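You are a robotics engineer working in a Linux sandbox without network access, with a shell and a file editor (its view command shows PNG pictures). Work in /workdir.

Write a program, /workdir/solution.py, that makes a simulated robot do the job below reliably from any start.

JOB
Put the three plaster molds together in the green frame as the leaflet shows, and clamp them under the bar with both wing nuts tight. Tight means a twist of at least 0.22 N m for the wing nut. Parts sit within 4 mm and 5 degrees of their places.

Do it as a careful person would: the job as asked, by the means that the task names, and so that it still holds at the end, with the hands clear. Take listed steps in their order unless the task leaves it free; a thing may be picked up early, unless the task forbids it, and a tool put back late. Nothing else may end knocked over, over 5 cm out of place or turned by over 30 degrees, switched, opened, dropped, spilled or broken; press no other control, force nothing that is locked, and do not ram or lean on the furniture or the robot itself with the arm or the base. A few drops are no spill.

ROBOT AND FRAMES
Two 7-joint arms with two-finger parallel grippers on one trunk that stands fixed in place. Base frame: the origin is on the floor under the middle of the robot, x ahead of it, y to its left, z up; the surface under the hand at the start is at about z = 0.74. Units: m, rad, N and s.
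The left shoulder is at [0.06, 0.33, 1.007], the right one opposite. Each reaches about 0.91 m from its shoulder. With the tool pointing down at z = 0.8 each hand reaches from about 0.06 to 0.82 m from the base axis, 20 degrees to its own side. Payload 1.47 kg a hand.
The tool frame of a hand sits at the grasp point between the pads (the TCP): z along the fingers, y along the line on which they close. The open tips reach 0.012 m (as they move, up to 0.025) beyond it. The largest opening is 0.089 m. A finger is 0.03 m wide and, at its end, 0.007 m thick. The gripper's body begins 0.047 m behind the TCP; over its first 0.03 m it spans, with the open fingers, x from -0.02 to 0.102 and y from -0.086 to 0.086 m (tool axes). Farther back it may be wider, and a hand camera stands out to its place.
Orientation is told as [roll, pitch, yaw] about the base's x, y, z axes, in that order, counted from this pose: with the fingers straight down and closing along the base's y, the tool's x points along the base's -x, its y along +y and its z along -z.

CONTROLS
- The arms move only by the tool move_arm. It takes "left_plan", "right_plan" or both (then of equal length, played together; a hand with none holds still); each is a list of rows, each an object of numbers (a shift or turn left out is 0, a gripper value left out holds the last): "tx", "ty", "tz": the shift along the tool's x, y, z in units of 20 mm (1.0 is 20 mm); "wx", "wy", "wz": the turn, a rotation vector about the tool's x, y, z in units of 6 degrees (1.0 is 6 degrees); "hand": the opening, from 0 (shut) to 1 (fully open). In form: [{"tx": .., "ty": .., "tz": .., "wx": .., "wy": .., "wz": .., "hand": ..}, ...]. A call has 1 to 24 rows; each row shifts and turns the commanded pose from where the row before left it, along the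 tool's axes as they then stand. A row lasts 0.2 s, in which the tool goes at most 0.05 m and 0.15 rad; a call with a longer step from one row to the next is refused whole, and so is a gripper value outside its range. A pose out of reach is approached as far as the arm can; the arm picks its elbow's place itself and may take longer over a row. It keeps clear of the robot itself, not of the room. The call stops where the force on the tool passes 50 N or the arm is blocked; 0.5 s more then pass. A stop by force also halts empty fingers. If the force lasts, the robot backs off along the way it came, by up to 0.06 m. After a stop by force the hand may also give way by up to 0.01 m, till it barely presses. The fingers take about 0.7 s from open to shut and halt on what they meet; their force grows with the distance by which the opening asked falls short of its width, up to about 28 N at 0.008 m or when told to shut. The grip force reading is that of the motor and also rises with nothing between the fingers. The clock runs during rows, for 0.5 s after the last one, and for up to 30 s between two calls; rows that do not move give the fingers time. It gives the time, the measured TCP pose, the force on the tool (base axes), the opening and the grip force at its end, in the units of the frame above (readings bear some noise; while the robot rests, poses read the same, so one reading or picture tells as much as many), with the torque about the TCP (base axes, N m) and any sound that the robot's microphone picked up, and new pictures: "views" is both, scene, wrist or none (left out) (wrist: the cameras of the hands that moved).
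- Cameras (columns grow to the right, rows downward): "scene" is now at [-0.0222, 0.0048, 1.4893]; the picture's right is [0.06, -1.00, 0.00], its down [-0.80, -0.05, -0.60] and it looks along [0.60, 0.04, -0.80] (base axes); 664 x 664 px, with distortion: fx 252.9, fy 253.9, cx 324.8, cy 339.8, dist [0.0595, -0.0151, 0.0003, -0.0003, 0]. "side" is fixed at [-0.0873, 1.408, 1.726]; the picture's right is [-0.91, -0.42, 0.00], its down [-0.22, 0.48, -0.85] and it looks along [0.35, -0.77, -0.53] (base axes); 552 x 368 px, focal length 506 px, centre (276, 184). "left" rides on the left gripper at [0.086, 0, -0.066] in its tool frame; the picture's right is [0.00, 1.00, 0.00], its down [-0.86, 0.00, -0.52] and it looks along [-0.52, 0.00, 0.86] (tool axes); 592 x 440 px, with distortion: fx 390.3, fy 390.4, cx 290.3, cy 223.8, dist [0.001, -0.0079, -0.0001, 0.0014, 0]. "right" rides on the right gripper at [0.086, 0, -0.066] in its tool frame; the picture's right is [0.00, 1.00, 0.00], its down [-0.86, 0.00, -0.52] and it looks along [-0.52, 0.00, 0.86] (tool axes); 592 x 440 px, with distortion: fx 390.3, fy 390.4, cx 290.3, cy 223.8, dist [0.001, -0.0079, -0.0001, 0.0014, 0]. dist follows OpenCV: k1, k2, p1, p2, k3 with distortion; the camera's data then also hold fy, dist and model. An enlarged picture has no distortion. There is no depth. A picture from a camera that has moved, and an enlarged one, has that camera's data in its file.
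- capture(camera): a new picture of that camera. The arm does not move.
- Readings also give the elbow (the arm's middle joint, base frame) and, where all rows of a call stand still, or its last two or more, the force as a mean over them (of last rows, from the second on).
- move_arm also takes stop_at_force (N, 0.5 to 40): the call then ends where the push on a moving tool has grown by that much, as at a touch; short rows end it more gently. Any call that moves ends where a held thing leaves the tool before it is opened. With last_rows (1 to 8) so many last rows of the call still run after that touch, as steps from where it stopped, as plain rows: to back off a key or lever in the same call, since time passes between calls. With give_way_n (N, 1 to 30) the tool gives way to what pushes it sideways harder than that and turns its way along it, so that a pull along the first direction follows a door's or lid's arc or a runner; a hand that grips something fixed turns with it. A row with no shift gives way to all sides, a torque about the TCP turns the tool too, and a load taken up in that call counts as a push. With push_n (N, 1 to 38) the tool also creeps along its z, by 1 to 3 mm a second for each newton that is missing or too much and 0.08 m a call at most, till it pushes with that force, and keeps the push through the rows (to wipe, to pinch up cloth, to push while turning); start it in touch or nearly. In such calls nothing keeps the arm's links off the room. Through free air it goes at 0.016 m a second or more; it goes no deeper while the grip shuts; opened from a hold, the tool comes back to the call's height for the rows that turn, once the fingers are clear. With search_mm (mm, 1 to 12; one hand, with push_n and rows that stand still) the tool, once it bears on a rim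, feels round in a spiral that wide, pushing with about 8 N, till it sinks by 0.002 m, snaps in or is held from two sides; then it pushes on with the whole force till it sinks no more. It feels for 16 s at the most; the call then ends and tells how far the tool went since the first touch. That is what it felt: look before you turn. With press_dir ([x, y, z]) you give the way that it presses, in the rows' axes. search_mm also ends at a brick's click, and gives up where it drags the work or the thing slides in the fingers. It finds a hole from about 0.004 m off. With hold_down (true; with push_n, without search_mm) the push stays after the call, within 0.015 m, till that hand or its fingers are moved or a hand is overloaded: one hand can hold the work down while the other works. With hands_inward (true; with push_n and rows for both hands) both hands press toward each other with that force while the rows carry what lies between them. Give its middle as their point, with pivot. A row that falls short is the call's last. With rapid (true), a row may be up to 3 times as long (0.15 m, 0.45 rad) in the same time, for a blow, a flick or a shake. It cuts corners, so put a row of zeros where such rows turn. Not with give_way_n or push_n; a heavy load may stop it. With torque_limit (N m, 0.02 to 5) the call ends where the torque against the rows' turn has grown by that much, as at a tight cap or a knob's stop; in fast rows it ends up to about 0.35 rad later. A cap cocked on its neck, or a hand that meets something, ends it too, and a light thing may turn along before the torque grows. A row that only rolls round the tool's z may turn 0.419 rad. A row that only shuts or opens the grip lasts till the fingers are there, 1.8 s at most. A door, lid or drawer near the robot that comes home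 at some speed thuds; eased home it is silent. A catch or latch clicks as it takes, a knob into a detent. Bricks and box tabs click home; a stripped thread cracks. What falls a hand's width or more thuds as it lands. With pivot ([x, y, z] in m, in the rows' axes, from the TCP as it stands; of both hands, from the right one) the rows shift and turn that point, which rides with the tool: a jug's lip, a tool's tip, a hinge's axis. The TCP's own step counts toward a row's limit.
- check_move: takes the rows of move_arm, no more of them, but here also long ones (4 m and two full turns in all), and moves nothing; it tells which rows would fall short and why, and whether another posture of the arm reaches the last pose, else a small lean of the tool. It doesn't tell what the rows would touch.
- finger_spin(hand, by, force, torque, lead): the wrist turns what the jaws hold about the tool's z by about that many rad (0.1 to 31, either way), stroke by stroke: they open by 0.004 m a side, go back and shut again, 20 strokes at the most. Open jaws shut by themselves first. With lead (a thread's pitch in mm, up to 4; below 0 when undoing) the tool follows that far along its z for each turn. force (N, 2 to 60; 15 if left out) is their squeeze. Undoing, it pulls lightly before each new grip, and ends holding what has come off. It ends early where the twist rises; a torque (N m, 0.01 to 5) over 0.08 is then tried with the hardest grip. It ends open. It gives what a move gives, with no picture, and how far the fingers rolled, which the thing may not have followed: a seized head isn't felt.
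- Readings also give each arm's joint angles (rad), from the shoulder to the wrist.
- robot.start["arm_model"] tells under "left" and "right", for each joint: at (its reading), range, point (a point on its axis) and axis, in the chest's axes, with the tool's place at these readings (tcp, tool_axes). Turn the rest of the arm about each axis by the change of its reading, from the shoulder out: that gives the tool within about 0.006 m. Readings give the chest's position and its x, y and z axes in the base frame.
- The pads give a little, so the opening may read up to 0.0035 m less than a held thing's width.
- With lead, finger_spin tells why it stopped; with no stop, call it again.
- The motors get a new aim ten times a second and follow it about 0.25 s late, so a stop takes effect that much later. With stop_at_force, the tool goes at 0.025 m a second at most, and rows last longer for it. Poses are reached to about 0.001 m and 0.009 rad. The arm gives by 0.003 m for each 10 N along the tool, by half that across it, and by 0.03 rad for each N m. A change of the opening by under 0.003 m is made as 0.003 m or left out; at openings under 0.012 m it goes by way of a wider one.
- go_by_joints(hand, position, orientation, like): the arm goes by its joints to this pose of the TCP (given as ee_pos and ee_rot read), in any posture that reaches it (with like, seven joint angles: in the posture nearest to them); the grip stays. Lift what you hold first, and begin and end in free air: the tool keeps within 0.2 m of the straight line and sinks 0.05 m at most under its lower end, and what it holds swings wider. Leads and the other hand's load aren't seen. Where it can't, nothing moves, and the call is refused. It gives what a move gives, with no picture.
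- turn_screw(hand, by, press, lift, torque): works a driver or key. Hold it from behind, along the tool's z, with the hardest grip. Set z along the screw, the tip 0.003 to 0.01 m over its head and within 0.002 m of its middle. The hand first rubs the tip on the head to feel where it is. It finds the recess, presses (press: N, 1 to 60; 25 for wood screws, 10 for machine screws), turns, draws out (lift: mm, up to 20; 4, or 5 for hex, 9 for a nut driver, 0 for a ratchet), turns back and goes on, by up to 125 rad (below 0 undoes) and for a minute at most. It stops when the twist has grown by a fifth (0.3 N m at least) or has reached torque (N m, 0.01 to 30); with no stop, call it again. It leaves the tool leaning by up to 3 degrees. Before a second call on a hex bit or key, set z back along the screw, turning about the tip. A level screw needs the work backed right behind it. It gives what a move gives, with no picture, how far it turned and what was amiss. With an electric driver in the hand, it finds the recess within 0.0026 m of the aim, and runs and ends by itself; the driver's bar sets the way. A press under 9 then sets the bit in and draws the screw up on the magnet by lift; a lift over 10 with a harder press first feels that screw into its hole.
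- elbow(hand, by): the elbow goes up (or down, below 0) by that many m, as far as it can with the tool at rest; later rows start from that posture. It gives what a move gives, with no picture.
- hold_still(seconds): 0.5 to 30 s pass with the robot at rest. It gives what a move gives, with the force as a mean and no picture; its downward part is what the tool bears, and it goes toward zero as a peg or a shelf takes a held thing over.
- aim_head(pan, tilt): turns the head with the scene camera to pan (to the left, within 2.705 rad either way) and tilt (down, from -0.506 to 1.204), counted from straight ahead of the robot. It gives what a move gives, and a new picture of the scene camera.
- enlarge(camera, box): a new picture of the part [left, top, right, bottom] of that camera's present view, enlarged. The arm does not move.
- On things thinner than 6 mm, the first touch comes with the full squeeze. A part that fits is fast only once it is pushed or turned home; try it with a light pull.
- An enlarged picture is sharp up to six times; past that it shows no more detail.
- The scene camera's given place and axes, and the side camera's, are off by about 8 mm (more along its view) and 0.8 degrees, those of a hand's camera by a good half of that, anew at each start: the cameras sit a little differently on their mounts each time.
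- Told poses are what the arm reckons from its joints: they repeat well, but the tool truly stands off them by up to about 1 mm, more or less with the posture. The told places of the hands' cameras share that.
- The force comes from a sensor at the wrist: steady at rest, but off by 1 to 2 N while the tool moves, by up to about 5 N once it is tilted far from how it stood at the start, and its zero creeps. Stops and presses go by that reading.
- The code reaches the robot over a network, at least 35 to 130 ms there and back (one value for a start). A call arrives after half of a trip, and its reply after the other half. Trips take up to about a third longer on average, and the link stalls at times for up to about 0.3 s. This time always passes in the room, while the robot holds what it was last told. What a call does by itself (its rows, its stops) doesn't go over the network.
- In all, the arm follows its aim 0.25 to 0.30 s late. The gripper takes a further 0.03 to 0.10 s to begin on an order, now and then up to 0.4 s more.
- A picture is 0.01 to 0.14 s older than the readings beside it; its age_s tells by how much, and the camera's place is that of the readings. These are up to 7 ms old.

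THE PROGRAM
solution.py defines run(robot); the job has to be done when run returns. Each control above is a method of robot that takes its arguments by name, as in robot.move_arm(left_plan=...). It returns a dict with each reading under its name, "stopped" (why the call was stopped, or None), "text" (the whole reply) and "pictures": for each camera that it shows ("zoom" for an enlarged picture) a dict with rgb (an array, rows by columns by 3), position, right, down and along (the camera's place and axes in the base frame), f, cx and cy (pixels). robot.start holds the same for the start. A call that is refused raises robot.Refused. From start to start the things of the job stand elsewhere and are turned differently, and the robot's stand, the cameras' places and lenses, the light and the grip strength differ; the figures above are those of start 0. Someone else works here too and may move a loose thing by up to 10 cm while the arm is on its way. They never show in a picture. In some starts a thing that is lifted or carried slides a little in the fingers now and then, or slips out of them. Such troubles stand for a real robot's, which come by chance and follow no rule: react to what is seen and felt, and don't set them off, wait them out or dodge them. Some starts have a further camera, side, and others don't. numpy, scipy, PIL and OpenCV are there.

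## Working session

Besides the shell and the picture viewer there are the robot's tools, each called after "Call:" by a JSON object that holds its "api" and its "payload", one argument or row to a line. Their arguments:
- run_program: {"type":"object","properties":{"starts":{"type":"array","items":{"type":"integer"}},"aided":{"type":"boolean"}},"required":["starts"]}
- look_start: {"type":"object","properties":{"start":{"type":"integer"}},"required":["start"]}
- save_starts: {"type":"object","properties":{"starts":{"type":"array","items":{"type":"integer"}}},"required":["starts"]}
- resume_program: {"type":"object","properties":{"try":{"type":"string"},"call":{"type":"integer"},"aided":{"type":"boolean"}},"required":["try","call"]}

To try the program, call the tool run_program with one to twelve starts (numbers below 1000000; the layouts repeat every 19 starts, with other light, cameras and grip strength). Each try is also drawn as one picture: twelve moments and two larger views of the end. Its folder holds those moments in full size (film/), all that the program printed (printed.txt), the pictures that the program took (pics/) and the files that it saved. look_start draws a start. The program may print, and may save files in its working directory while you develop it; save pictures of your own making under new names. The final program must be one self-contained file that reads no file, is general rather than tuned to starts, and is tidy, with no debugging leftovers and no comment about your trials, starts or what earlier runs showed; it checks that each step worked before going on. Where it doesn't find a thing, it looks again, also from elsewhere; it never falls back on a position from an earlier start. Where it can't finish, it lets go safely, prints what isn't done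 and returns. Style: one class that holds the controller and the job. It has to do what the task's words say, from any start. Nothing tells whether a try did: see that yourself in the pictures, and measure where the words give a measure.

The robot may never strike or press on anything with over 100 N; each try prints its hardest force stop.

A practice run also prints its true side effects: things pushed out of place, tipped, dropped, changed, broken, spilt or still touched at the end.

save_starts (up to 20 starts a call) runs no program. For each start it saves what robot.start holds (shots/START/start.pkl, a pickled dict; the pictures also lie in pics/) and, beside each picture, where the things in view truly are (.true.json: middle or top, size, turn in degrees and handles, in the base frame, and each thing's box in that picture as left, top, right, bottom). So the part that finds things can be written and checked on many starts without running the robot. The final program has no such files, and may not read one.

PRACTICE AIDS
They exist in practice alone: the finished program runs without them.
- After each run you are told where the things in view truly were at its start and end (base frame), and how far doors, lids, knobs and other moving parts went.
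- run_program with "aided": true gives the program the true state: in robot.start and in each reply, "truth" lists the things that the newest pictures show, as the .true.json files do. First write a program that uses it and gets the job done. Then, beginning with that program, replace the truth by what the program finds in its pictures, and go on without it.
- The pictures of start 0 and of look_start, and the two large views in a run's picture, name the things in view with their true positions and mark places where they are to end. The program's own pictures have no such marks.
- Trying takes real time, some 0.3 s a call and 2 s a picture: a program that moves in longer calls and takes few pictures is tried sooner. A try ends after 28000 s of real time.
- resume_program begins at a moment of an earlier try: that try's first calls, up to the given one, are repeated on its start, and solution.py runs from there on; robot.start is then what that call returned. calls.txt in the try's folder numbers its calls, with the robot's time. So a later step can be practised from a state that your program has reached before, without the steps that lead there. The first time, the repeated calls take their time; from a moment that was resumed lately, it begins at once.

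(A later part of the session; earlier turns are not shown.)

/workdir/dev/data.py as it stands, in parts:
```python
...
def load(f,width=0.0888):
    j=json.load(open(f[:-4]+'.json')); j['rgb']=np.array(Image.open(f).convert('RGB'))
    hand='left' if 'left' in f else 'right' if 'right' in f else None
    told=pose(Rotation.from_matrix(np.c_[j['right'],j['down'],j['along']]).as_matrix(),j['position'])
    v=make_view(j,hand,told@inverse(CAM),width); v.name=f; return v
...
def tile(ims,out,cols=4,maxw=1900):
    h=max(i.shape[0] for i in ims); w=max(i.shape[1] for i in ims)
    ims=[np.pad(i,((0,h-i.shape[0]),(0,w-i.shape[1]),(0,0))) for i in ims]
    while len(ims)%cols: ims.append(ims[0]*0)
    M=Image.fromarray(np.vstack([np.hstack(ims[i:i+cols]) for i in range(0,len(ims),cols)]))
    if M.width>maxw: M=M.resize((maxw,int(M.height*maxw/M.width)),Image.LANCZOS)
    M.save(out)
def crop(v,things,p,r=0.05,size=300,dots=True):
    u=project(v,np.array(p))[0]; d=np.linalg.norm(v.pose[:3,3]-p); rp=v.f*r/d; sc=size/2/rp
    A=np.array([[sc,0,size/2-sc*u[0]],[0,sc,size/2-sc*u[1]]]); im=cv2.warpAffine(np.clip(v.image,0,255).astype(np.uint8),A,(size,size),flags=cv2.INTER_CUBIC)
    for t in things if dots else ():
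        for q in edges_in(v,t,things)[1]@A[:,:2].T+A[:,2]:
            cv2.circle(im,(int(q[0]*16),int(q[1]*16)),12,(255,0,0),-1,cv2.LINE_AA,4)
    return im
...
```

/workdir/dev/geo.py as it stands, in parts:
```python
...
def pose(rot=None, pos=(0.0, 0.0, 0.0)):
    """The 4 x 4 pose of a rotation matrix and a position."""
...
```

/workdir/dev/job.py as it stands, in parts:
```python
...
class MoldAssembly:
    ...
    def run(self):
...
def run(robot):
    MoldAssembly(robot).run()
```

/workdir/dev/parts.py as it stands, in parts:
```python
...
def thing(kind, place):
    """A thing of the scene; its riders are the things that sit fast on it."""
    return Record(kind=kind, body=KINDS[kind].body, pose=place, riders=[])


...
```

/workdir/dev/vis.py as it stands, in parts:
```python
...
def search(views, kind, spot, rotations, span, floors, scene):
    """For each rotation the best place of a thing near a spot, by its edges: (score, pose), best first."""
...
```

```bash
cd /workdir/runs/013_start1; wc log.txt; grep -v saved log.txt | cut -c1-190 | head -150
```

```text
  1639  18649 112194 log.txt
  off 1.2 0.25 []
  off 1.4 0.58 []
  off 1.2 0.27 []
  off 1.4 0.33 []
mounts {'left': array([  0.3,  -2.3,  -5.3,   4.5,  -4.3, -13.2]), 'right': array([ 2.2, -4.4,  2.9,  4.7, -1.2, -5.5])}
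    frame [509.6, -51.3, 751.8] yaw -90.0 tilt 0.2
    board [449.9, -53.1, 752.0] yaw -90.0 tilt 0.0
    leaflet [683.6, -60.8, 741.0] yaw -76.9 tilt 0.0
    bar [389.5, -51.3, 761.6] yaw -90.0 tilt 0.1
    collar [590.6, -474.4, 760.1] yaw 167.6 tilt 8.7 R0.85/0.90/2.48
    collar [379.5, -452.1, 763.4] yaw 167.7 tilt 13.0 R0.85/0.95/2.25
    collar [484.6, -386.7, 765.6] yaw 86.1 tilt 0.9 R0.86/0.87/2.00
    foot [564.4, 284.0, 763.2] yaw 89.9 tilt 0.5 R0.69/1.00/4.09
    foot [320.6, 321.0, 763.4] yaw 72.0 tilt 0.5 R0.73/1.00/3.49
    foot [449.7, 284.0, 763.3] yaw 90.0 tilt 0.4 R0.69/1.00/3.27
    half [642.8, -308.5, 774.2] yaw 0.2 tilt 0.8 R0.77/0.90/3.05
    half [449.6, 189.0, 785.7] yaw -90.4 tilt 0.1 R0.74/0.98/2.45
    half [295.6, -216.2, 786.5] yaw -35.2 tilt 0.2 R0.76/0.94/3.54
    half [349.9, 203.8, 785.5] yaw 98.5 tilt 0.1 R0.78/0.99/2.45
    half [550.2, 192.2, 785.5] yaw -131.6 tilt 0.1 R0.72/0.93/2.95
    half [430.0, -271.3, 786.4] yaw -173.8 tilt 0.1 R0.76/0.95/2.85
    nut [318.0, -80.5, 760.4] yaw -172.4 tilt 120.2 R0.71/0.88/1.31
    nut [263.8, 166.1, 752.0] yaw 112.9 tilt 1.2 R0.70/0.69/1.07
MOVE foot [564.4, 284.0, 763.2] yaw 89.9 tilt 0.5 R0.69/1.00/4.09 left final 1.5 w 0.052000000000000005 lean 0 0 to [ 0.51  -0.051  0.773] t 75.8
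  off 1.5 0.21 []
  frame 0.13 0.65 frame [509.0, -52.0, 752.2] yaw -90.0 tilt 0.0
  glance foot [564.6, 284.4, 763.7] yaw 90.0 tilt 0.6 R0.69/1.00/4.09 e0.96 c1.00 l0.79 moved [ 0.2  0.4  0.5 -0.5  0.7  0.1]
  depths {0.007: np.float32(-7.6), 0.005: np.float32(-7.6), 0.003: np.float32(-7.6)}
  width 0.0521 0.052000000000000005
  off 1.6 0.32 []
  frame 1.72 0.67 frame [509.8, -50.7, 752.3] yaw -90.1 tilt 0.2
  glance foot [508.0, -53.4, 790.0] yaw 89.7 tilt 0.5 R0.69/1.00/4.09 e0.92 c1.00 l0.66 moved [-1.  -0.6 -0.4 -0.1  0.4 -0.2]
  off 1.4 0.37 []
  off 1.4 0.37 []
  frame 1.6 0.68 frame [510.2, -50.7, 752.1] yaw -90.1 tilt 0.2
  glance foot [510.8, -51.7, 784.1] yaw 89.8 tilt 0.6 R0.69/1.00/4.09 e0.93 c1.00 l0.69 moved [ 0.6 -0.3 -0.3 -0.2 -0.   0. ]
  off 1.6 0.46 []
  poised [ 0.   -1.62  0.09 -0.41  0.01 -0.22]
  stop stopped in row 9 (left hand): the force on the tool changed by as much as was asked; the commanded pose now lies on the row's line, as far along as the tool got [-0.2  0.3 -0.1] [0.01
  height [-0.48 -1.31  0.99 -0.24  0.01 -0.04]
  frame 3.0 0.57 frame [509.9, -50.9, 751.7] yaw -90.1 tilt 0.1
  glance foot [510.7, -51.5, 773.7] yaw 90.0 tilt 0.5 R0.69/1.00/4.09 e0.95 c1.00 l0.79 moved [ 0.3 -0.1 -0.1 -0.1 -0.1  0.1]
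  misfit [1.   0.97 0.51]
MOVE foot [449.7, 284.0, 763.3] yaw 90.0 tilt 0.4 R0.69/1.00/3.27 left final 2.9 w 0.052000000000000005 lean 0 0 to [0.51  0.037 0.773] t 135.2
  off 1.3 0.24 []
  frame 0.0 0.0 frame [509.9, -50.9, 752.0] yaw -90.1 tilt 0.0
  glance foot [449.3, 284.1, 763.4] yaw 90.0 tilt 0.4 R0.69/1.00/3.27 e0.96 c1.00 l0.80 moved [-0.4  0.1  0.1 -0.4  0.2 -0. ]
  depths {0.007: np.float32(-7.2), 0.005: np.float32(-7.2), 0.003: np.float32(-7.2)}
  off 1.2 0.24 []
  width 0.0521 0.052000000000000005
  off 1.9 0.24 []
  stop stopped in row 5 (left hand): the held thing left the tool; the commanded pose is now the measured one [ 0.1 -0.2 -0.1] [0.04 0.03 0.  ]
  forget foot [449.3, 284.1, 763.4] yaw 90.0 tilt 0.4 R0.69/1.00/3.27
look for [0.479 0.249 0.884] ['foot']
  frame 3.39 0.69 frame [508.8, -51.8, 752.6] yaw -90.2 tilt 0.2
  revise bar [389.1, -51.3, 762.0] yaw -90.2 tilt 1.7 R0.75/0.52/0.94
  revise collar [590.6, -474.4, 760.1] yaw 167.6 tilt 8.7 R0.00/0.00/0.00
  revise collar [379.5, -452.1, 763.4] yaw 167.7 tilt 13.0 R0.00/0.00/0.00
  revise collar [484.6, -386.7, 765.6] yaw 86.1 tilt 0.9 R0.00/0.00/0.00
  revise foot [509.6, -52.4, 774.5] yaw 89.9 tilt 0.6 R0.00/0.00/0.00
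  revise foot [320.2, 320.6, 763.2] yaw 72.2 tilt 0.5 R0.82/1.00/2.25
  revise half [642.8, -308.5, 774.2] yaw 0.2 tilt 0.8 R0.00/0.00/0.00
  revise half [449.6, 188.7, 785.7] yaw -90.0 tilt 0.1 R0.78/0.98/1.70
  revise half [295.6, -216.2, 786.5] yaw -35.2 tilt 0.2 R0.00/0.00/0.00
  revise half [349.8, 203.6, 785.5] yaw 98.8 tilt 0.0 R0.74/0.97/2.10
  revise half [550.2, 191.6, 785.9] yaw -131.5 tilt 0.2 R0.75/0.92/2.12
  revise half [430.0, -271.3, 786.4] yaw -173.8 tilt 0.1 R0.00/0.00/0.00
  revise nut [318.0, -80.5, 760.4] yaw -172.4 tilt 120.2 R0.00/0.00/0.00
  revise nut [264.2, 165.9, 752.8] yaw 112.3 tilt 1.3 R0.59/0.55/0.48
  found foot [490.0, 291.8, 763.1] yaw 77.0 tilt 0.3 R0.80/1.00/2.50
MOVE foot [490.0, 291.8, 763.1] yaw 77.0 tilt 0.3 R0.80/1.00/2.50 left final 2.8 w 0.052000000000000005 lean 0 0 to [0.509 0.036 0.773] t 171.1
  frame 0.0 0.0 frame [508.8, -51.8, 752.0] yaw -90.2 tilt 0.0
  glance foot [489.8, 292.5, 763.1] yaw 77.0 tilt 0.4 R0.80/1.00/2.50 e0.97 c1.00 l0.79 moved [-0.1  0.7 -0.   0.3  0.4  0. ]
  depths {0.007: np.float32(-6.9), 0.005: np.float32(-6.9), 0.003: np.float32(-6.9)}
  width 0.0521 0.052000000000000005
  frame 2.43 0.69 frame [509.6, -50.8, 752.0] yaw -90.0 tilt 0.2
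  glance foot [508.4, 35.7, 837.5] yaw 89.8 tilt 0.4 R0.80/1.00/2.50 e0.88 c0.99 l0.51 moved [-0.9 -0.8 -0.2 -0.   0.5  0. ]
  off 1.2 0.3 []
  frame 1.32 0.7 frame [509.9, -51.1, 752.0] yaw -89.9 tilt 0.1
  glance foot [510.2, 37.2, 784.6] yaw 89.9 tilt 0.6 R0.80/1.00/2.50 e0.86 c1.00 l0.51 moved [ 0.2 -0.   0.2 -0.   0.   0. ]
  poised [ 0.68  0.27  0.69 -0.02 -0.06 -0.22]
  stop stopped in row 10 (left hand): the force on the tool changed by as much as was asked; the commanded pose now lies on the row's line, as far along as the tool got [-0.3  0.1  0.5] [-0.
  height [ 0.58  0.06  0.99 -0.02  0.05 -0.22]
  frame 2.52 0.7 frame [509.7, -51.1, 752.2] yaw -89.8 tilt 0.2
  glance foot [510.3, 36.9, 773.5] yaw 90.0 tilt 0.5 R0.80/1.00/2.50 e0.96 c1.00 l0.74 moved [ 0.  -0.1 -1.  -0.3  0.2  0.1]
  misfit [0.83 0.67 0.4 ]
MOVE foot [320.2, 320.6, 763.2] yaw 72.2 tilt 0.5 R0.73/1.00/3.49 left final 3.5 w 0.052000000000000005 lean 15 15 to [ 0.51  -0.139  0.773] t 209.2
  frame 0.0 0.0 frame [509.7, -51.1, 752.0] yaw -89.8 tilt 0.0
  glance foot [320.1, 321.3, 763.2] yaw 72.1 tilt 0.6 R0.73/1.00/3.49 e0.95 c1.00 l0.79 moved [-0.1  0.7 -0.   0.4  0.1 -0.1]
  depths {0.007: np.float32(-9.9), 0.005: np.float32(-9.9), 0.003: np.float32(-9.9)}
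  width 0.0521 0.052000000000000005
  stop stopped in row 4 (left hand): the held thing left the tool; the commanded pose is now the measured one [-0.2  0.5  0. ] [-0.07  0.    0.02]
  forget foot [320.1, 321.3, 763.2] yaw 72.1 tilt 0.6 R0.73/1.00/3.49
look for [0.342 0.299 0.87 ] ['foot']
  frame 0.83 0.57 frame [511.1, -52.2, 751.6] yaw -89.8 tilt 0.0
  revise bar [390.1, -51.5, 762.6] yaw -89.8 tilt 0.7 R0.78/0.56/0.78
  revise collar [590.6, -474.4, 760.1] yaw 167.6 tilt 8.7 R0.00/0.00/0.00
  revise collar [379.5, -452.1, 763.4] yaw 167.7 tilt 13.0 R0.00/0.00/0.00
  revise collar [484.6, -386.7, 765.6] yaw 86.1 tilt 0.9 R0.00/0.00/0.00
  revise foot [511.7, -53.1, 773.0] yaw 89.9 tilt 0.5 R0.00/0.00/0.00
  revise half [642.8, -308.5, 774.2] yaw 0.2 tilt 0.8 R0.00/0.00/0.00
  revise half [449.5, 188.5, 786.0] yaw -90.0 tilt 0.2 R0.77/0.93/2.37
  revise half [295.6, -216.2, 786.5] yaw -35.2 tilt 0.2 R0.00/0.00/0.00
  revise half [349.7, 203.3, 785.7] yaw 99.0 tilt 0.1 R0.77/0.97/1.74
  revise half [550.0, 191.6, 785.7] yaw -130.8 tilt 1.0 R0.64/0.71/0.37
  revise half [430.0, -271.3, 786.4] yaw -173.8 tilt 0.1 R0.00/0.00/0.00
  revise nut [318.0, -80.5, 760.4] yaw -172.4 tilt 120.2 R0.00/0.00/0.00
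  revise nut [263.7, 165.6, 752.5] yaw 112.9 tilt 2.2 R0.68/0.63/0.56
  revise foot [511.7, 35.8, 773.3] yaw 90.0 tilt 0.4 R0.00/0.00/0.00
  found foot [330.0, 315.5, 763.2] yaw 49.8 tilt 0.7 R0.81/1.00/2.52
MOVE foot [330.0, 315.5, 763.2] yaw 49.8 tilt 0.7 R0.81/1.00/2.52 left final 4.4 w 0.052000000000000005 lean 1 0 to [ 0.511 -0.14   0.773] t 243.1
  frame 0.0 0.0 frame [511.1, -52.2, 752.0] yaw -89.8 tilt 0.0
  glance foot [329.9, 316.4, 763.0] yaw 49.9 tilt 0.5 R0.81/1.00/2.52 e0.95 c1.00 l0.80 moved [-0.1  0.8 -0.2  0.6  0.3  0.1]
  depths {0.007: np.float32(-6.5), 0.005: np.float32(-6.5), 0.003: np.float32(-6.6)}
  width 0.0521 0.052000000000000005
  frame 2.17 0.69 frame [510.3, -50.7, 752.4] yaw -90.0 tilt 0.1
  glance foot [509.9, -140.9, 837.2] yaw 90.0 tilt 0.9 R0.81/1.00/2.52 e0.86 c0.99 l0.47 moved [-1.9 -0.5  0.4 -0.   0.8 -0.1]
  frame 1.13 0.7 frame [510.3, -50.5, 752.3] yaw -90.1 tilt 0.0
  glance foot [511.0, -139.3, 783.3] yaw 90.1 tilt 0.1 R0.81/1.00/2.52 e0.89 c0.99 l0.47 moved [-0.  -0.  -0.1 -0.   0.1 -0. ]
  poised [ 0.87 -0.47 -0.23 -0.03 -0.07  0.24]
  stop stopped in row 8 (left hand): the force on the tool changed by as much as was asked; the commanded pose now lies on the row's line, as far along as the tool got [-0.7 -0.1  0.9] [-0.0
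  height [ 0.38 -0.57  1.77 -0.14  0.1   0.24]
  off 6.1 0.1 []
  height [ 0.38 -0.97  1.97  0.09 -0.02 -0.05]
  off 6.0 0.42 []
  frame 2.29 0.67 frame [509.9, -50.7, 751.9] yaw -90.2 tilt 0.1
  glance foot [510.2, -139.4, 773.5] yaw 90.0 tilt 0.4 R0.81/1.00/2.52 e0.97 c1.00 l0.74 moved [-0.3 -0.  -1.5 -0.3  0.3  0.2]
  misfit [0.94 0.45 0.45]
MOVE half [430.0, -271.3, 786.4] yaw -173.8 tilt 0.1 R0.76/0.95/2.85 right final 0.8 w 0.052000000000000005 lean 0 0 to [ 0.531 -0.139  0.812] t 284.3
  off 4.0 0.46 []
  frame 1.56 0.64 frame [510.9, -49.6, 751.6] yaw -90.1 tilt 0.0
  glance half [430.7, -271.3, 787.2] yaw -173.7 tilt 0.1 R0.76/0.95/2.85 e0.88 c0.75 l0.62 moved [ 0.7  0.   0.8 -0.1  0.   0.1]
  depths {0.007: np.float32(-31.1), 0.005: np.float32(-31.1), 0.003: np.float32(-31.1)}
  width 0.0521 0.052000000000000005
  off 1.3 0.25 []
  off 1.4 0.4 []
  frame 1.73 0.8 frame [511.0, -50.5, 753.0] yaw -90.1 tilt 0.0
  glance half [534.4, -141.5, 827.9] yaw -90.3 tilt 0.6 R0.76/0.95/2.85 e0.83 c0.99 l0.24 moved [-1.6 -0.8 -1.3 -0.1 -0.3 -0.1]
  off 1.4 0.43 []
  poised [ 0.69 -1.11  0.38 -0.12 -0.14 -0.39]
  stop stopped in row 7 (right hand): the force on the tool changed by as much as was asked; the commanded pose now lies on the row's line, as far along as the tool got [-0.3 -0.3  0. ] [-0.
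  height [ 1.59 -0.71  4.98 -0.24 -0.14 -0.39]
  stop stopped in row 7 (right hand): the force on the tool changed by as much as was asked; the commanded pose now lies on the row's line, as far along as the tool got [-0.3  0.   0.2] [-0.
  height [ 1.59 -0.51  4.98 -0.24 -0.14  0.08]
  off 1.2 0.58 []
  frame 1.7 0.78 frame [511.1, -50.7, 753.2] yaw -90.1 tilt 0.0
  glance half [532.4, -141.7, 824.4] yaw -90.0 tilt 0.2 R0.76/0.95/2.85 e0.86 c0.99 l0.24 moved [ 0.3 -0.1  0.5 -0.   0.1 -0.1]
  poised [-0.24 -0.3  -0.39  0.25 -0.11 -0.09]
  stop stopped in row 9 (right hand): the force on the tool changed by as much as was asked; the commanded pose now lies on the row's line, as far along as the tool got [-0.3  0.5  0.4] [-0.
  height [ 0.46  0.41  0.71  0.19 -0.05 -0.15]
```

View /workdir/runs/013_start1/film.png

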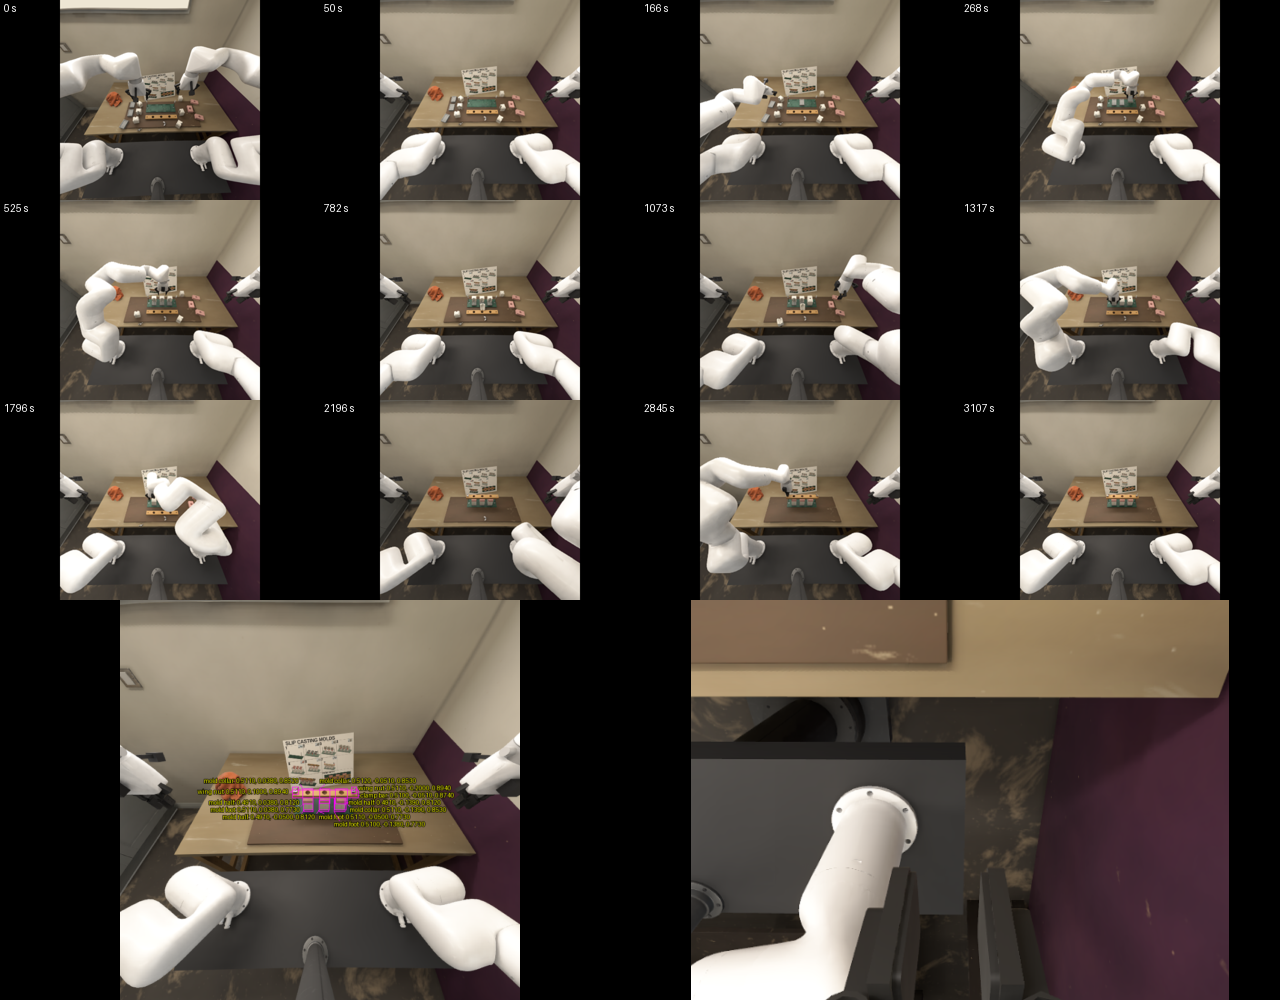

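```bash
cd /workdir/runs/013_start1; ls -la --time-style=full-iso pics | sed -n '4p;$p'; ls pics | wc -l; grep -E "^MOVE|left the tool|^look|forget|found|misfit|TIGHTEN|thread" log.txt | sed -E 's/ R[0-9./]+//; s/0000000000000[0-9]*//; s/the commanded.*//' | cut -c1-150 | tail -n +14
```

```text
-rw-r--r-- 1 agent agent    272 1970-01-01 00:00:00.000000000 +0000 000_left.json
-rw-r--r-- 1 agent agent 267452 1970-01-01 00:00:00.000000000 +0000 995_right.png
598
  found foot [330.0, 315.5, 763.2] yaw 49.8 tilt 0.7
MOVE foot [330.0, 315.5, 763.2] yaw 49.8 tilt 0.7 left final 4.4 w 0.052 lean 1 0 to [ 0.511 -0.14   0.773] t 243.1
  misfit [0.94 0.45 0.45]
MOVE half [430.0, -271.3, 786.4] yaw -173.8 tilt 0.1 right final 0.8 w 0.052 lean 0 0 to [ 0.531 -0.139  0.812] t 284.3
  misfit [1.19 1.9  0.35]
MOVE half [550.0, 191.6, 785.7] yaw -130.8 tilt 1.0 left final 0.8 w 0.052 lean 1 0 to [0.533 0.037 0.813] t 334.7
  misfit [1.97 2.19 0.52]
MOVE half [449.5, 188.5, 786.0] yaw -90.0 tilt 0.2 left final 0.8 w 0.052 lean 0 0 to [ 0.531 -0.052  0.812] t 378.9
  misfit [1.72 2.69 0.18]
MOVE half [531.9, -51.3, 814.1] yaw -90.1 tilt 0.1 left final 0.3 w 0.052 lean 0 0 to [ 0.531 -0.051  0.811] t 418.6
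  misfit [1.84 2.29 0.25]
MOVE half [531.9, -52.0, 814.3] yaw -90.2 tilt 0.2 left final 0.3 w 0.052 lean 0 0 to [ 0.531 -0.052  0.812] t 455.2
  misfit [2.28 2.21 0.27]
MOVE half [532.3, -51.9, 814.1] yaw -90.1 tilt 0.2 left final 0.3 w 0.052 lean 0 0 to [ 0.531 -0.051  0.812] t 490.3
  misfit [1.7  2.27 0.17]
MOVE half [532.2, -51.5, 814.2] yaw -90.0 tilt 0.2 left final 0.3 w 0.052 lean 0 0 to [ 0.531 -0.052  0.812] t 524.7
  misfit [2.11 2.24 0.46]
MOVE half [532.2, -51.8, 814.0] yaw -89.5 tilt 0.3 left final 0.3 w 0.052 lean 0 0 to [ 0.531 -0.051  0.812] t 559.7
  misfit [1.54 2.18 0.31]
MOVE half [295.6, -216.2, 786.5] yaw -35.2 tilt 0.2 left final 0.8 w 0.052 lean 0 0 to [ 0.489 -0.052  0.812] t 595.5
  misfit [0.44 2.46 0.4 ]
MOVE half [488.3, -51.1, 814.0] yaw 89.7 tilt 0.3 right final 0.4 w 0.052 lean 0 0 to [ 0.488 -0.051  0.812] t 638.4
look for [ 0.49  -0.063  0.882] []
  forget half [488.0, -64.9, 880.0] yaw 89.3 tilt 1.2
  misfit [13.89 68.35  1.7 ]
MOVE half [642.4, -308.1, 774.4] yaw 0.4 tilt 0.5 right final 0.9 w 0.052 lean 0 0 to [ 0.488 -0.141  0.812] t 841.9
  misfit [2.04 1.76 0.46]
MOVE half [349.8, 203.4, 784.7] yaw 98.4 tilt 0.2 right final 1.0 w 0.052 lean 0 0 to [ 0.49  -0.051  0.813] t 951.7
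  stop stopped in row 6 (right hand): the held thing left the tool; 
  forget half [351.5, 203.9, 787.4] yaw 98.7 tilt 0.3
look for [0.372 0.143 0.888] ['half']
  forget nut [262.5, 168.3, 752.1] yaw 110.4 tilt 1.5
  found half [272.0, 164.9, 778.9] yaw 107.5 tilt 77.8
  found nut [306.7, 430.7, 756.6] yaw -149.0 tilt 82.6
MOVE half [271.8, 164.6, 779.3] yaw 108.0 tilt 76.0 right final 3.9 w 0.052 lean 46 30 to [ 0.489 -0.052  0.812] t 1076.5
  misfit [0.25 1.62 0.53]
  found half [430.3, -58.3, 779.9] yaw 89.3 tilt 101.1
MOVE half [430.3, -58.3, 779.9] yaw 89.3 tilt 101.1 left park 5.4 w 0.052 lean 56 45 to [0.43  0.185 0.785] t 1229.2
MOVE half [429.2, 184.1, 786.2] yaw 120.1 tilt 0.3 left final 0.9 w 0.052 lean 0 0 to [0.489 0.034 0.812] t 1288.4
  misfit [157.21  26.14  30.46]
MOVE half [488.8, -50.9, 815.0] yaw 90.3 tilt 0.3 left final 0.4 w 0.052 lean 0 0 to [ 0.489 -0.052  0.812] t 1372.2
  misfit [0.83 2.41 0.46]
MOVE half [488.7, -52.1, 813.9] yaw 89.9 tilt 0.4 right final 0.3 w 0.052 lean 0 0 to [ 0.49  -0.052  0.811] t 1407.8
  misfit [1.06 2.1  0.33]
MOVE half [491.6, -139.7, 814.6] yaw 90.2 tilt 0.3 right final 0.6 w 0.052 lean 0 0 to [ 0.491 -0.14   0.812] t 1506.6
  misfit [0.9  2.49 0.38]
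MOVE half [532.5, -140.1, 814.1] yaw -90.4 tilt 0.2 left final 0.6 w 0.052 lean 0 0 to [ 0.532 -0.141  0.812] t 1549.1
  misfit [1.44 2.3  0.26]
MOVE half [531.8, -140.3, 813.6] yaw -90.0 tilt 0.2 left final 0.6 w 0.052 lean 0 0 to [ 0.531 -0.14   0.811] t 1595.7
  misfit [1.38 2.16 0.33]
MOVE half [489.5, -52.5, 813.8] yaw 89.6 tilt 0.3 left final 0.4 w 0.052 lean 0 0 to [ 0.49  -0.052  0.812] t 1632.1
  misfit [1.03 2.68 0.3 ]
MOVE half [532.2, 35.3, 813.5] yaw -90.0 tilt 0.1 right final 0.4 w 0.052 lean 0 0 to [0.531 0.037 0.811] t 1670.0
  misfit [2.13 1.91 0.23]
MOVE half [428.9, 181.9, 786.3] yaw 120.4 tilt 0.3 right final 0.9 w 0.052 lean 0 0 to [0.491 0.036 0.812] t 1761.2
  misfit [0.89 1.95 0.36]
MOVE collar [484.8, -386.7, 765.6] yaw 86.2 tilt 0.4 right final 0.6 w 0.052 lean 0 0 to [ 0.511 -0.14   0.853] t 1798.1
  misfit [1.21 0.59 0.22]
MOVE collar [590.1, -474.7, 761.2] yaw 167.7 tilt 8.7 right final 1.2 w 0.052 lean 9 0 to [ 0.511 -0.052  0.853] t 1834.8
  misfit [1.56 0.46 0.4 ]
MOVE collar [380.0, -452.5, 764.3] yaw 168.1 tilt 12.5 right final 1.7 w 0.052 lean 13 0 to [0.512 0.036 0.853] t 1872.0
  misfit [1.3  0.14 0.47]
MOVE bar [378.7, -51.2, 762.2] yaw -90.0 tilt 1.2 right final 0.9 w 0.044 lean 1 0 to [ 0.511 -0.051  0.875] t 1909.2
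  misfit [1.16 0.65 0.14]
MOVE nut [306.7, 430.7, 756.6] yaw -149.0 tilt 82.6 left park 4.3 w 0.046 lean 33 32 to [0.355 0.21  0.766] t 1940.6
look for [0.297 0.429 0.757] []
  forget nut [295.4, 425.8, 755.8] yaw -147.0 tilt 82.8
  found nut [249.4, 158.1, 752.3] yaw 110.3 tilt 1.0
MOVE nut [249.4, 158.1, 752.3] yaw 110.3 tilt 1.0 right final 0.7 w 0.0033 lean 1 0 to [0.51  0.098 0.902] t 2041.4
  thread True [0.1 0.  0. ] -76.2991135617543
look for [0.509 0.099 0.898] []
  misfit [0.3  0.2  0.19]
MOVE nut [318.4, -80.8, 760.3] yaw -172.5 tilt 119.2 right park 9.0 w 0.046 lean 59 31 to [ 0.355 -0.02   0.767] t 2187.7
  stop stopped in row 7 (right hand): the held thing left the tool; 
  forget nut [318.7, -79.4, 760.2] yaw -172.5 tilt 119.3
look for [ 0.32  -0.058  0.861] ['nut']
  found nut [320.9, -131.7, 761.6] yaw -1.3 tilt 98.1
MOVE nut [320.9, -131.7, 761.6] yaw -1.3 tilt 98.1 left park 6.7 w 0.046 lean 8 66 to [ 0.355 -0.13   0.767] t 2236.5
look for [ 0.321 -0.132  0.761] []
MOVE nut [327.3, -132.1, 758.2] yaw -1.8 tilt 99.1 left park 9.3 w 0.046 lean 0 65 to [ 0.355 -0.13   0.767] t 2288.9
look for [ 0.328 -0.131  0.759] []
  forget nut [330.1, -134.9, 753.2] yaw -8.0 tilt 101.3
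  found nut [334.3, -129.5, 761.2] yaw 89.7 tilt 100.6
MOVE nut [334.3, -129.5, 761.2] yaw 89.7 tilt 100.6 left park 9.7 w 0.046 lean 0 67 to [ 0.355 -0.19   0.767] t 2337.9
look for [ 0.333 -0.129  0.76 ] []
  forget nut [333.4, -128.1, 762.0] yaw 86.4 tilt 99.9
  found nut [329.6, -134.3, 760.7] yaw -1.3 tilt 98.2
MOVE nut [329.6, -134.3, 760.7] yaw -1.3 tilt 98.2 left park 8.9 w 0.046 lean 0 65 to [ 0.355 -0.135  0.767] t 2388.4
look for [ 0.329 -0.133  0.759] []
  forget nut [327.6, -134.8, 751.3] yaw -5.4 tilt 98.1
  found nut [333.9, -123.5, 761.3] yaw 92.6 tilt 99.5
MOVE nut [333.9, -123.5, 761.3] yaw 92.6 tilt 99.5 left park 10.5 w 0.046 lean 0 66 to [ 0.355 -0.185  0.767] t 2437.8
look for [ 0.333 -0.123  0.761] []
  forget nut [336.9, -122.7, 763.8] yaw 90.9 tilt 99.5
  found nut [333.0, -130.1, 761.0] yaw 4.7 tilt 98.0
MOVE nut [333.0, -130.1, 761.0] yaw 4.7 tilt 98.0 left park 8.9 w 0.046 lean 0 65 to [ 0.355 -0.13   0.767] t 2489.9
look for [ 0.332 -0.129  0.759] []
  forget nut [331.4, -132.5, 757.4] yaw 1.0 tilt 98.4
  found nut [337.3, -128.0, 760.1] yaw 68.2 tilt 95.4
MOVE nut [337.3, -128.0, 760.1] yaw 68.2 tilt 95.4 left park 8.5 w 0.046 lean 0 67 to [ 0.355 -0.13   0.767] t 2541.1
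look for [ 0.336 -0.127  0.759] []
  forget nut [341.0, -129.4, 756.9] yaw 66.2 tilt 96.4
  found nut [338.1, -123.8, 761.1] yaw 134.9 tilt 95.7
MOVE nut [338.1, -123.8, 761.1] yaw 134.9 tilt 95.7 right park 7.0 w 0.046 lean 8 61 to [0.395 0.15  0.767] t 2592.4
MOVE nut [387.3, 154.8, 764.5] yaw 57.6 tilt 0.6 right final 0.8 w 0.0033 lean 1 0 to [ 0.51  -0.201  0.903] t 2629.5
  thread True [0. 0. 0.] -75.89804310516271
  misfit [1.35 0.37 0.25]
TIGHTEN nut [509.3, 100.4, 897.3] yaw -165.1 tilt 0.6 0.08
TIGHTEN nut [508.2, -201.4, 899.7] yaw -155.8 tilt 0.9 0.08
TIGHTEN nut [508.6, -198.9, 898.6] yaw 144.3 tilt 0.9 0.2
TIGHTEN nut [511.0, 100.9, 895.8] yaw 148.8 tilt 0.9 0.2
TIGHTEN nut [511.7, 99.8, 894.9] yaw 148.8 tilt 0.3 0.32
TIGHTEN nut [506.9, -200.4, 895.0] yaw 144.5 tilt 0.9 0.32
TIGHTEN nut [509.0, -199.6, 896.6] yaw 175.5 tilt 0.8 0.32
TIGHTEN nut [513.6, 101.2, 897.7] yaw 148.3 tilt 0.4 0.32
```

```bash
cd /workdir/runs/013_start1; sed -n '100,125p' calls.txt | cut -c1-200; awk '/t 638.4/,/t 841.9/' log.txt | grep -v revise | sed -E 's/ R[0-9./]+//; s/0000000000000[0-9]*//; s/the force on the tool changed.*got//' | cut -c1-170 | head -60
```

```text
100 229.6 s move_arm
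101 233.6 s move_arm
102 233.7 s capture
103 238.6 s move_arm
104 238.7 s capture
105 243.1 s move_arm
106 243.2 s capture
107 245.6 s move_arm
108 251.0 s move_arm
109 251.1 s capture
110 252.2 s move_arm
111 255.5 s move_arm
112 259.1 s move_arm
113 260.7 s move_arm
114 262.3 s move_arm
115 267.9 s move_arm
116 268.0 s capture
117 269.6 s move_arm
118 272.8 s move_arm
119 272.9 s capture
120 274.3 s move_arm
121 276.6 s move_arm
122 278.5 s move_arm
123 280.0 s move_arm
124 281.9 s move_arm
125 284.3 s move_arm
MOVE half [488.3, -51.1, 814.0] yaw 89.7 tilt 0.3 right final 0.4 w 0.052 lean 0 0 to [ 0.488 -0.051  0.812] t 638.4
  off 2.5 0.31 []
  frame 4.22 0.79 frame [510.4, -51.0, 752.6] yaw -90.0 tilt 0.2
  glance half [488.9, -51.3, 814.7] yaw 89.8 tilt 0.3 e0.86 c0.99 l0.43 moved [ 0.7 -0.2  0.7  0.1 -0.1  0.1]
  saved g051
  depths {0.007: np.float32(-25.6), 0.005: np.float32(-25.6), 0.003: np.float32(-25.6)}
  off 1.4 0.17 []
  width 0.0521 0.052
  frame 4.45 0.76 frame [510.4, -51.0, 752.5] yaw -89.9 tilt 0.2
  glance half [484.2, -51.4, 892.9] yaw 89.7 tilt 0.2 e0.94 c0.98 l0.55 moved [-0.5 -0.4 -0.5  0.   0.5  0.1]
  saved g052
  frame 2.52 0.68 frame [510.5, -50.6, 752.2] yaw -89.9 tilt 0.1
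  glance half [484.4, -51.3, 822.9] yaw 89.8 tilt 0.4 e0.93 c0.93 l0.25 moved [ 0.  -0.1  0.  -0.   0.5  0.1]
  saved g053
  poised [ 0.14 -0.    0.09  0.27 -0.2  -0.08]
  stop stopped in row 8 (right hand):  [-0.4  0.   0.1] [-0.06 -0.01  0.02]
  height [ 0.32  0.1   3.59  0.04 -0.2  -0.14]
  stop stopped in row 7 (right hand):  [-0.2  0.   0.3] [-0.03  0.03  0.03]
  height [ 0.52  0.4   3.49 -0.13  0.03 -0.14]
  frame 2.55 0.71 frame [510.6, -51.0, 752.7] yaw -89.9 tilt 0.3
  glance half [488.6, -51.2, 822.2] yaw 89.9 tilt 0.5 e0.86 c0.95 l0.24 moved [ 0.2 -0.2  0.4 -0.1 -0.4  0.1]
  saved g054
  poised [ 0.4  -0.09 -0.56  0.12  0.06  0.2 ]
  stop stopped in row 8 (right hand):  [0.6 0.5 0. ] [-0.1  -0.04  0.  ]
  height [ 0.31  0.34  3.14  0.   -0.05  0.2 ]
  stop stopped in row 7 (right hand):  [1.  0.4 0.5] [-0.05 -0.03  0.01]
  height [-0.09  0.34  3.14  0.   -0.45  0.32]
  frame 2.52 0.71 frame [510.6, -50.6, 752.4] yaw -89.9 tilt 0.1
  glance half [488.8, -50.8, 822.5] yaw 90.2 tilt 0.4 e0.87 c0.95 l0.25 moved [-0.1 -0.1 -0.4 -0.  -0.1  0.1]
  saved g055
  frame 2.49 0.74 frame [510.7, -50.7, 752.6] yaw -89.9 tilt 0.2
  glance half [484.5, -50.9, 822.6] yaw 89.8 tilt 0.6 e0.92 c0.93 l0.27 moved [-0.   0.   0.2 -0.   0.3 -0. ]
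  saved g056
  poised [ 0.01  0.07 -0.4  -0.07 -0.03 -0.31]
  stop stopped in row 7 (right hand):  [ 0.  -0.1 -0.1] [-0.05 -0.05  0.02]
  height [ 0.31  0.8   3.2  -0.07 -0.03 -0.2 ]
  stop stopped in row 7 (right hand):  [ 0.5 -0.1  0. ] [-0.02 -0.05  0.  ]
  height [ 0.21  0.9   3.2  -0.07 -0.14  0.2 ]
  frame 2.49 0.73 frame [510.6, -50.7, 752.7] yaw -89.7 tilt 0.4
  glance half [488.8, -50.1, 821.8] yaw 90.2 tilt 0.4 e0.88 c0.95 l0.24 moved [-0.3 -0.  -0.2 -0.  -0.2  0.1]
  saved g057
  frame 2.52 0.74 frame [510.9, -50.5, 752.8] yaw -89.7 tilt 0.4
  glance half [485.2, -50.7, 822.7] yaw 89.8 tilt 0.3 e0.91 c0.94 l0.26 moved [ 0.2  0.1  0.1  0.   0.2 -0. ]
  saved g058
  poised [ 0.22 -0.41 -0.62  0.05  0.04 -0.19]
  stop stopped in row 8 (right hand):  [-0.4  0.6 -0.2] [-0.07 -0.04  0.01]
  height [ 0.21 -0.46  2.89  0.05  0.04 -0.19]
  stop stopped in row 7 (right hand):  [-0.4  0.4  0.5] [-0.03 -0.02  0.01]
  height [ 0.11 -0.86  2.89  0.05  0.04  0.27]
  frame 2.54 0.81 frame [510.9, -50.8, 752.7] yaw -89.7 tilt 0.3
  glance half [488.5, -51.7, 822.3] yaw 90.2 tilt 0.3 e0.89 c0.95 l0.25 moved [ 0.  -0.2 -0.1 -0.  -0.1  0. ]
  saved g059
  poised [-0.21  0.33 -0.37 -0.07 -0.14  0.12]
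  stop stopped in row 8 (right hand):  [ 0.7  0.3 -0.2] [-0.05 -0.05  0.02]
  height [-0.4   0.36  2.93 -0.07 -0.26  0.24]
  stop stopped in row 7 (right hand):  [0.4 0.  0.3] [-0.03 -0.02  0.03]
  height [-0.3   0.46  2.93 -0.07 -0.2  -0.17]
  frame 2.55 0.8 frame [510.9, -50.8, 752.8] yaw -89.7 tilt 0.3
  glance half [489.0, -50.6, 822.3] yaw 89.8 tilt 0.4 e0.89 c0.95 l0.25 moved [ 0.1  0.   0.1 -0.   0.  -0. ]
  saved g060
```

```bash
cd /workdir/runs/013_start1; awk '/t 2629.5/,0' log.txt | grep -v -E "revise|frame|depths" | sed -E 's/ R[0-9./]+//; s/0000000000000[0-9]*//; s/the force on the tool changed.*got//' | cut -c1-190 | head -130
```

```text
MOVE nut [387.3, 154.8, 764.5] yaw 57.6 tilt 0.6 right final 0.8 w 0.0033 lean 1 0 to [ 0.51  -0.201  0.903] t 2629.5
  glance nut [388.2, 154.5, 765.1] yaw 57.8 tilt 0.3 e0.79 c0.77 l0.23 moved [ 0.9 -0.4  0.6  0.3 -0.7  0.2]
  saved g177
  off 1.0 0.69 []
  off 0.8 0.69 []
  width 0.004 0.0033
  off 0.3 0.69 []
  off 1.5 0.36 []
  glance nut [511.2, -203.2, 917.6] yaw -89.9 tilt 1.1 e0.91 c0.20 l0.06 moved [ 0.4 -1.8  1.2 -0.7  0.   0.1]
  saved g178
  off 1.5 0.49 []
  off 1.4 0.49 []
  glance nut [511.2, -200.2, 914.6] yaw -90.3 tilt 0.1 e0.95 c0.25 l0.10 moved [ 0.2 -0.5  0.3  0.6 -0.1  0. ]
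  saved g179
  off 1.4 0.42 []
  poised [ 0.27  0.45  1.25 -0.36  0.22  0.03]
  stop stopped in row 8 (right hand):  [-0.2  0.4  0.5] [-0.14 -0.05  0.  ]
  height [ 0.46 -0.95  1.25 -0.36  0.22  0.03]
  stop stopped in row 4 (right hand):  [ 2.5 -1.  -1. ] [-0.19  0.05  0.04]
  thread True [0. 0. 0.] -75.89804310516271
  off 2.0 0.52 []
  regrip 0.004 [ 1.1 -1.8  0.4] [-0.18 -0.02 -0.01] 0.9281
  off 1.8 0.33 []
  regrip 0.004 [ 1.1 -2.1  0.2] [-0.15 -0.07 -0.02] 0.9276
  off 2.8 0.71 []
  regrip 0.004 [ 0.3 -1.8  0.2] [-0.18 -0.14 -0.02] 0.9265
  regrip 0.004 [ 0.6 -1.7  0.2] [-0.19 -0.08 -0.02] 0.926
  regrip 0.004 [ 0.9 -1.7  0.3] [-0.17  0.   -0.03] 0.9256
  regrip 0.004 [ 1.2 -2.  -0.2] [-0.18 -0.01 -0.04] 0.925
  regrip 0.004 [-1.1 -2.2 -0.3] [-0.14 -0.06 -0.01] 0.9241
  regrip 0.004 [ 0.3 -1.8  0.5] [-0.18 -0.05 -0.04] 0.9242
  glance nut [508.7, -200.4, 898.8] yaw -155.6 tilt 0.7 e0.90 c0.82 l0.25 moved [ 2.5  1.2  1.  -0.3 -0.4  0.1]
  saved g180
  misfit [1.35 0.37 0.25]
TIGHTEN nut [509.3, 100.4, 897.3] yaw -165.1 tilt 0.6 0.08
  glance nut [510.1, 99.5, 897.6] yaw -165.1 tilt 0.7 e0.83 c0.84 l0.26 moved [ 0.2  0.1  0.6  0.7 -0.   0.2]
  saved g181
  width 0.004 0.0033
  twist 29.9 0.03 0.04 0.004
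  twist 59.9 0.04 0.04 0.004
  twist 90.0 0.04 0.04 0.004
  twist 119.7 0.04 0.03 0.004
  regrip 0.004 [-1.4  0.8  0.6] [-0.06  0.09  0.  ] 0.9245
  twist 149.7 0.0 0.04 0.004
  twist 179.9 0.04 0.03 0.004
  twist 209.9 0.03 0.04 0.004
  twist 239.8 0.04 0.05 0.004
  twist 269.8 0.05 0.04 0.004
  twist 299.9 0.04 0.04 0.004
  off 0.9 0.69 []
  regrip 0.004 [-1.5  0.3  0.3] [-0.03  0.12  0.  ] 0.9231
  twist 330.3 0.0 0.05 0.004
  twist 360.1 0.05 0.04 0.004
  twist 390.2 0.04 0.04 0.004
  twist 420.1 0.04 0.04 0.004
  twist 450.4 0.04 0.04 0.004
  twist 480.1 0.04 0.05 0.004
  off 0.4 0.62 []
  regrip 0.004 [0.  0.7 0.5] [-0.11  0.03  0.03] 0.9224
  twist 510.2 0.03 0.0 0.004
  twist 540.1 0.0 0.03 0.004
  twist 570.1 0.03 0.04 0.004
  twist 600.2 0.04 0.04 0.004
  twist 630.5 0.04 0.05 0.004
  twist 660.2 0.05 0.05 0.004
  off 1.0 0.74 []
  regrip 0.004 [0.6 0.3 0.3] [-0.07  0.1   0.02] 0.922
  twist 690.1 0.02 0.03 0.004
  twist 720.3 0.03 0.05 0.004
  twist 750.4 0.05 0.08 0.004
  stop stopped in row 7 (left hand): the torque grew by the amount asked; the commanded pose is now the measured one [-1.2  1.1  0.5] [-0.05  0.09 -0.05]
  twist 765.7 0.08 -0.05 0.004
TIGHTEN nut [508.2, -201.4, 899.7] yaw -155.8 tilt 0.9 0.08
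  off 2.2 0.29 []
  off 1.2 0.38 []
  glance nut [511.4, -200.1, 900.1] yaw -155.7 tilt 0.6 e0.88 c0.81 l0.26 moved [ 1.9  0.8  0.   0.4  0.  -0. ]
  saved g182
  width 0.004 0.0033
  twist 30.0 0.03 0.04 0.004
  twist 59.9 0.04 0.03 0.004
  twist 90.0 0.03 0.06 0.004
  regrip 0.004 [-3.3 -1.7  0.9] [-0.09  0.05  0.02] 0.9262
  twist 119.6 0.02 0.06 0.004
  twist 150.1 0.06 0.06 0.004
  twist 179.7 0.06 0.06 0.004
  twist 209.8 0.06 0.07 0.004
  twist 239.8 0.07 0.09 0.004
TIGHTEN nut [508.6, -198.9, 898.6] yaw 144.3 tilt 0.9 0.2
  glance nut [511.2, -201.4, 898.4] yaw 144.4 tilt 0.8 e0.83 c0.79 l0.25 moved [ 3.  -2.2 -0.1 -0.1  0.1  0.1]
  saved g183
  width 0.004 0.0033
  twist 30.1 0.06 0.1 0.004
  regrip 0.004 [-2.9 -1.3  1.4] [-0.02  0.03  0.03] 0.9249
  twist 60.2 0.03 0.12 0.004
  twist 89.9 0.12 0.14 0.004
  twist 119.8 0.14 0.15 0.004
  twist 150.1 0.15 0.18 0.004
  twist 179.7 0.18 0.21 0.004
TIGHTEN nut [511.0, 100.9, 895.8] yaw 148.8 tilt 0.9 0.2
  off 3.2 0.76 []
  glance nut [510.8, 98.9, 895.0] yaw 149.0 tilt 0.1 e0.82 c0.83 l0.26 moved [ 0.7 -1.   0.1 -0.6  0.7  0.3]
  saved g184
  width 0.004 0.0033
  stop stopped in row 2 (left hand): the torque grew by the amount asked; the commanded pose is now the measured one [1.5 1.1 2.1] [0.13 0.31 0.05]
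  twist 0.2 0.06 0.05 0.004
TIGHTEN nut [511.7, 99.8, 894.9] yaw 148.8 tilt 0.3 0.32
  glance nut [510.8, 98.9, 895.1] yaw 148.9 tilt 0.4 e0.85 c0.82 l0.25 moved [-0.6 -0.2  0.4 -0.6  0.6  0.1]
  saved g185
  width 0.004 0.0033
  stop stopped in row 2 (left hand): the torque grew by the amount asked; the commanded pose is now the measured one [1.9 1.4 0.7] [-0.2  -0.2   0.21]
  twist 0.5 0.02 0.21 0.004
TIGHTEN nut [506.9, -200.4, 895.0] yaw 144.5 tilt 0.9 0.32
  glance nut [511.5, -201.3, 897.8] yaw 144.7 tilt 0.6 e0.85 c0.78 l0.24 moved [ 3.3 -2.5 -0.1  0.3 -0.4  0.2]
  saved g186
  width 0.004 0.0033
  twist 29.7 -0.01 0.2 0.004
  regrip 0.004 [-2.9 -1.1  1. ] [-0.04  0.03  0.11] 0.924
  twist 59.3 0.11 0.26 0.004
  twist 89.3 0.26 0.25 0.004
  twist 119.1 0.25 0.3 0.0044
  twist 149.1 0.3 0.35 0.0044
TIGHTEN nut [509.0, -199.6, 896.6] yaw 175.5 tilt 0.8 0.32
  glance nut [511.9, -200.5, 897.6] yaw 175.7 tilt 0.7 e0.86 c0.81 l0.25 moved [ 2.6 -0.7 -0.1 -0.3 -0.1  0.4]
  saved g187
  width 0.004 0.0033
  twist 29.2 0.1 0.36 0.0044
TIGHTEN nut [513.6, 101.2, 897.7] yaw 148.3 tilt 0.4 0.32
  off 1.6 0.37 []
  glance nut [511.1, 98.8, 895.4] yaw 148.8 tilt 0.6 e0.83 c0.82 l0.25 moved [-0.6 -1.8  0.2  0.   0.3  0.4]
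  saved g188
```

```bash
cd /workdir/dev; cat >> data.py <<'EOF'
import re
def glances(run):
    """(name, view, scene, subject, log line) for the saved glances of a run."""
    pics=[(f[:-5]+'.png',json.load(open(f))) for f in glob.glob(run+'/pics/*.json') if re.search(r'_(left|right)\.json',f)]
    pics.sort(key=lambda p:int(p[0].split('/')[-1].split('_')[0]))
    L=open(run+'/log.txt').read().split('\n'); out={}; k=0
    for i,l in enumerate(L):
        if l.startswith('  saved'):
            n=l.split()[1]; told,vp,fp,th=pickle.load(open(f'{run}/{n}.pkl','rb'))
            while np.linalg.norm(np.array(pics[k][1]['position'])-told[:3,3])>1e-4: k+=1
            line=[x for x in L[max(0,i-4):i] if x.startswith('  glance')][-1]; p=np.array(eval(re.search(r'\[.*?\]',line).group()))/1000
            out[n]=Record(file=pics[k][0],vp=vp,fp=fp,th=th,subject=int(np.argmin([np.linalg.norm(q[:3,3]-p) for _,q in th])),line=line); k+=1
    return out
def open_glance(g,width=0.06):
    v=load(g.file,width); v.pose=g.vp; v.fingers[0].pose=g.fp
    sc=[thing(k,p) for k,p in g.th]
    return v,sc,sc[g.subject]
EOF
cat > /tmp/b.py <<'EOF'
from data import *
G=glances('/workdir/runs/013_start1'); ims=[]
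for n in sys.argv[1:]:
    v,sc,it=open_glance(G[n]); print(n,G[n].file,G[n].line[:120])
    ims+=[crop(v,sc,it.pose[:3,3],0.055,600,False),crop(v,sc,it.pose[:3,3],0.055,600)]
tile(ims,'/tmp/a.png',4,1900)
EOF
./py /tmp/b.py g051 g052 g053 g181
```

```text
g051 /workdir/runs/013_start1/pics/357_right.png   glance half [488.9, -51.3, 814.7] yaw 89.8 tilt 0.3 R0.76/0.94/3.54 e0.86 c0.99 l0.43 moved [ 0.7 -0.2  0.7  0.1 -0.1 
g052 /workdir/runs/013_start1/pics/364_right.png   glance half [484.2, -51.4, 892.9] yaw 89.7 tilt 0.2 R0.76/0.94/3.54 e0.94 c0.98 l0.55 moved [-0.5 -0.4 -0.5  0.   0.5 
g053 /workdir/runs/013_start1/pics/367_right.png   glance half [484.4, -51.3, 822.9] yaw 89.8 tilt 0.4 R0.76/0.94/3.54 e0.93 c0.93 l0.25 moved [ 0.  -0.1  0.  -0.   0.5 
g181 /workdir/runs/013_start1/pics/1378_left.png   glance nut [510.1, 99.5, 897.6] yaw -165.1 tilt 0.7 R0.67/0.69/1.21 e0.83 c0.84 l0.26 moved [ 0.2  0.1  0.6  0.7 -0.  
```

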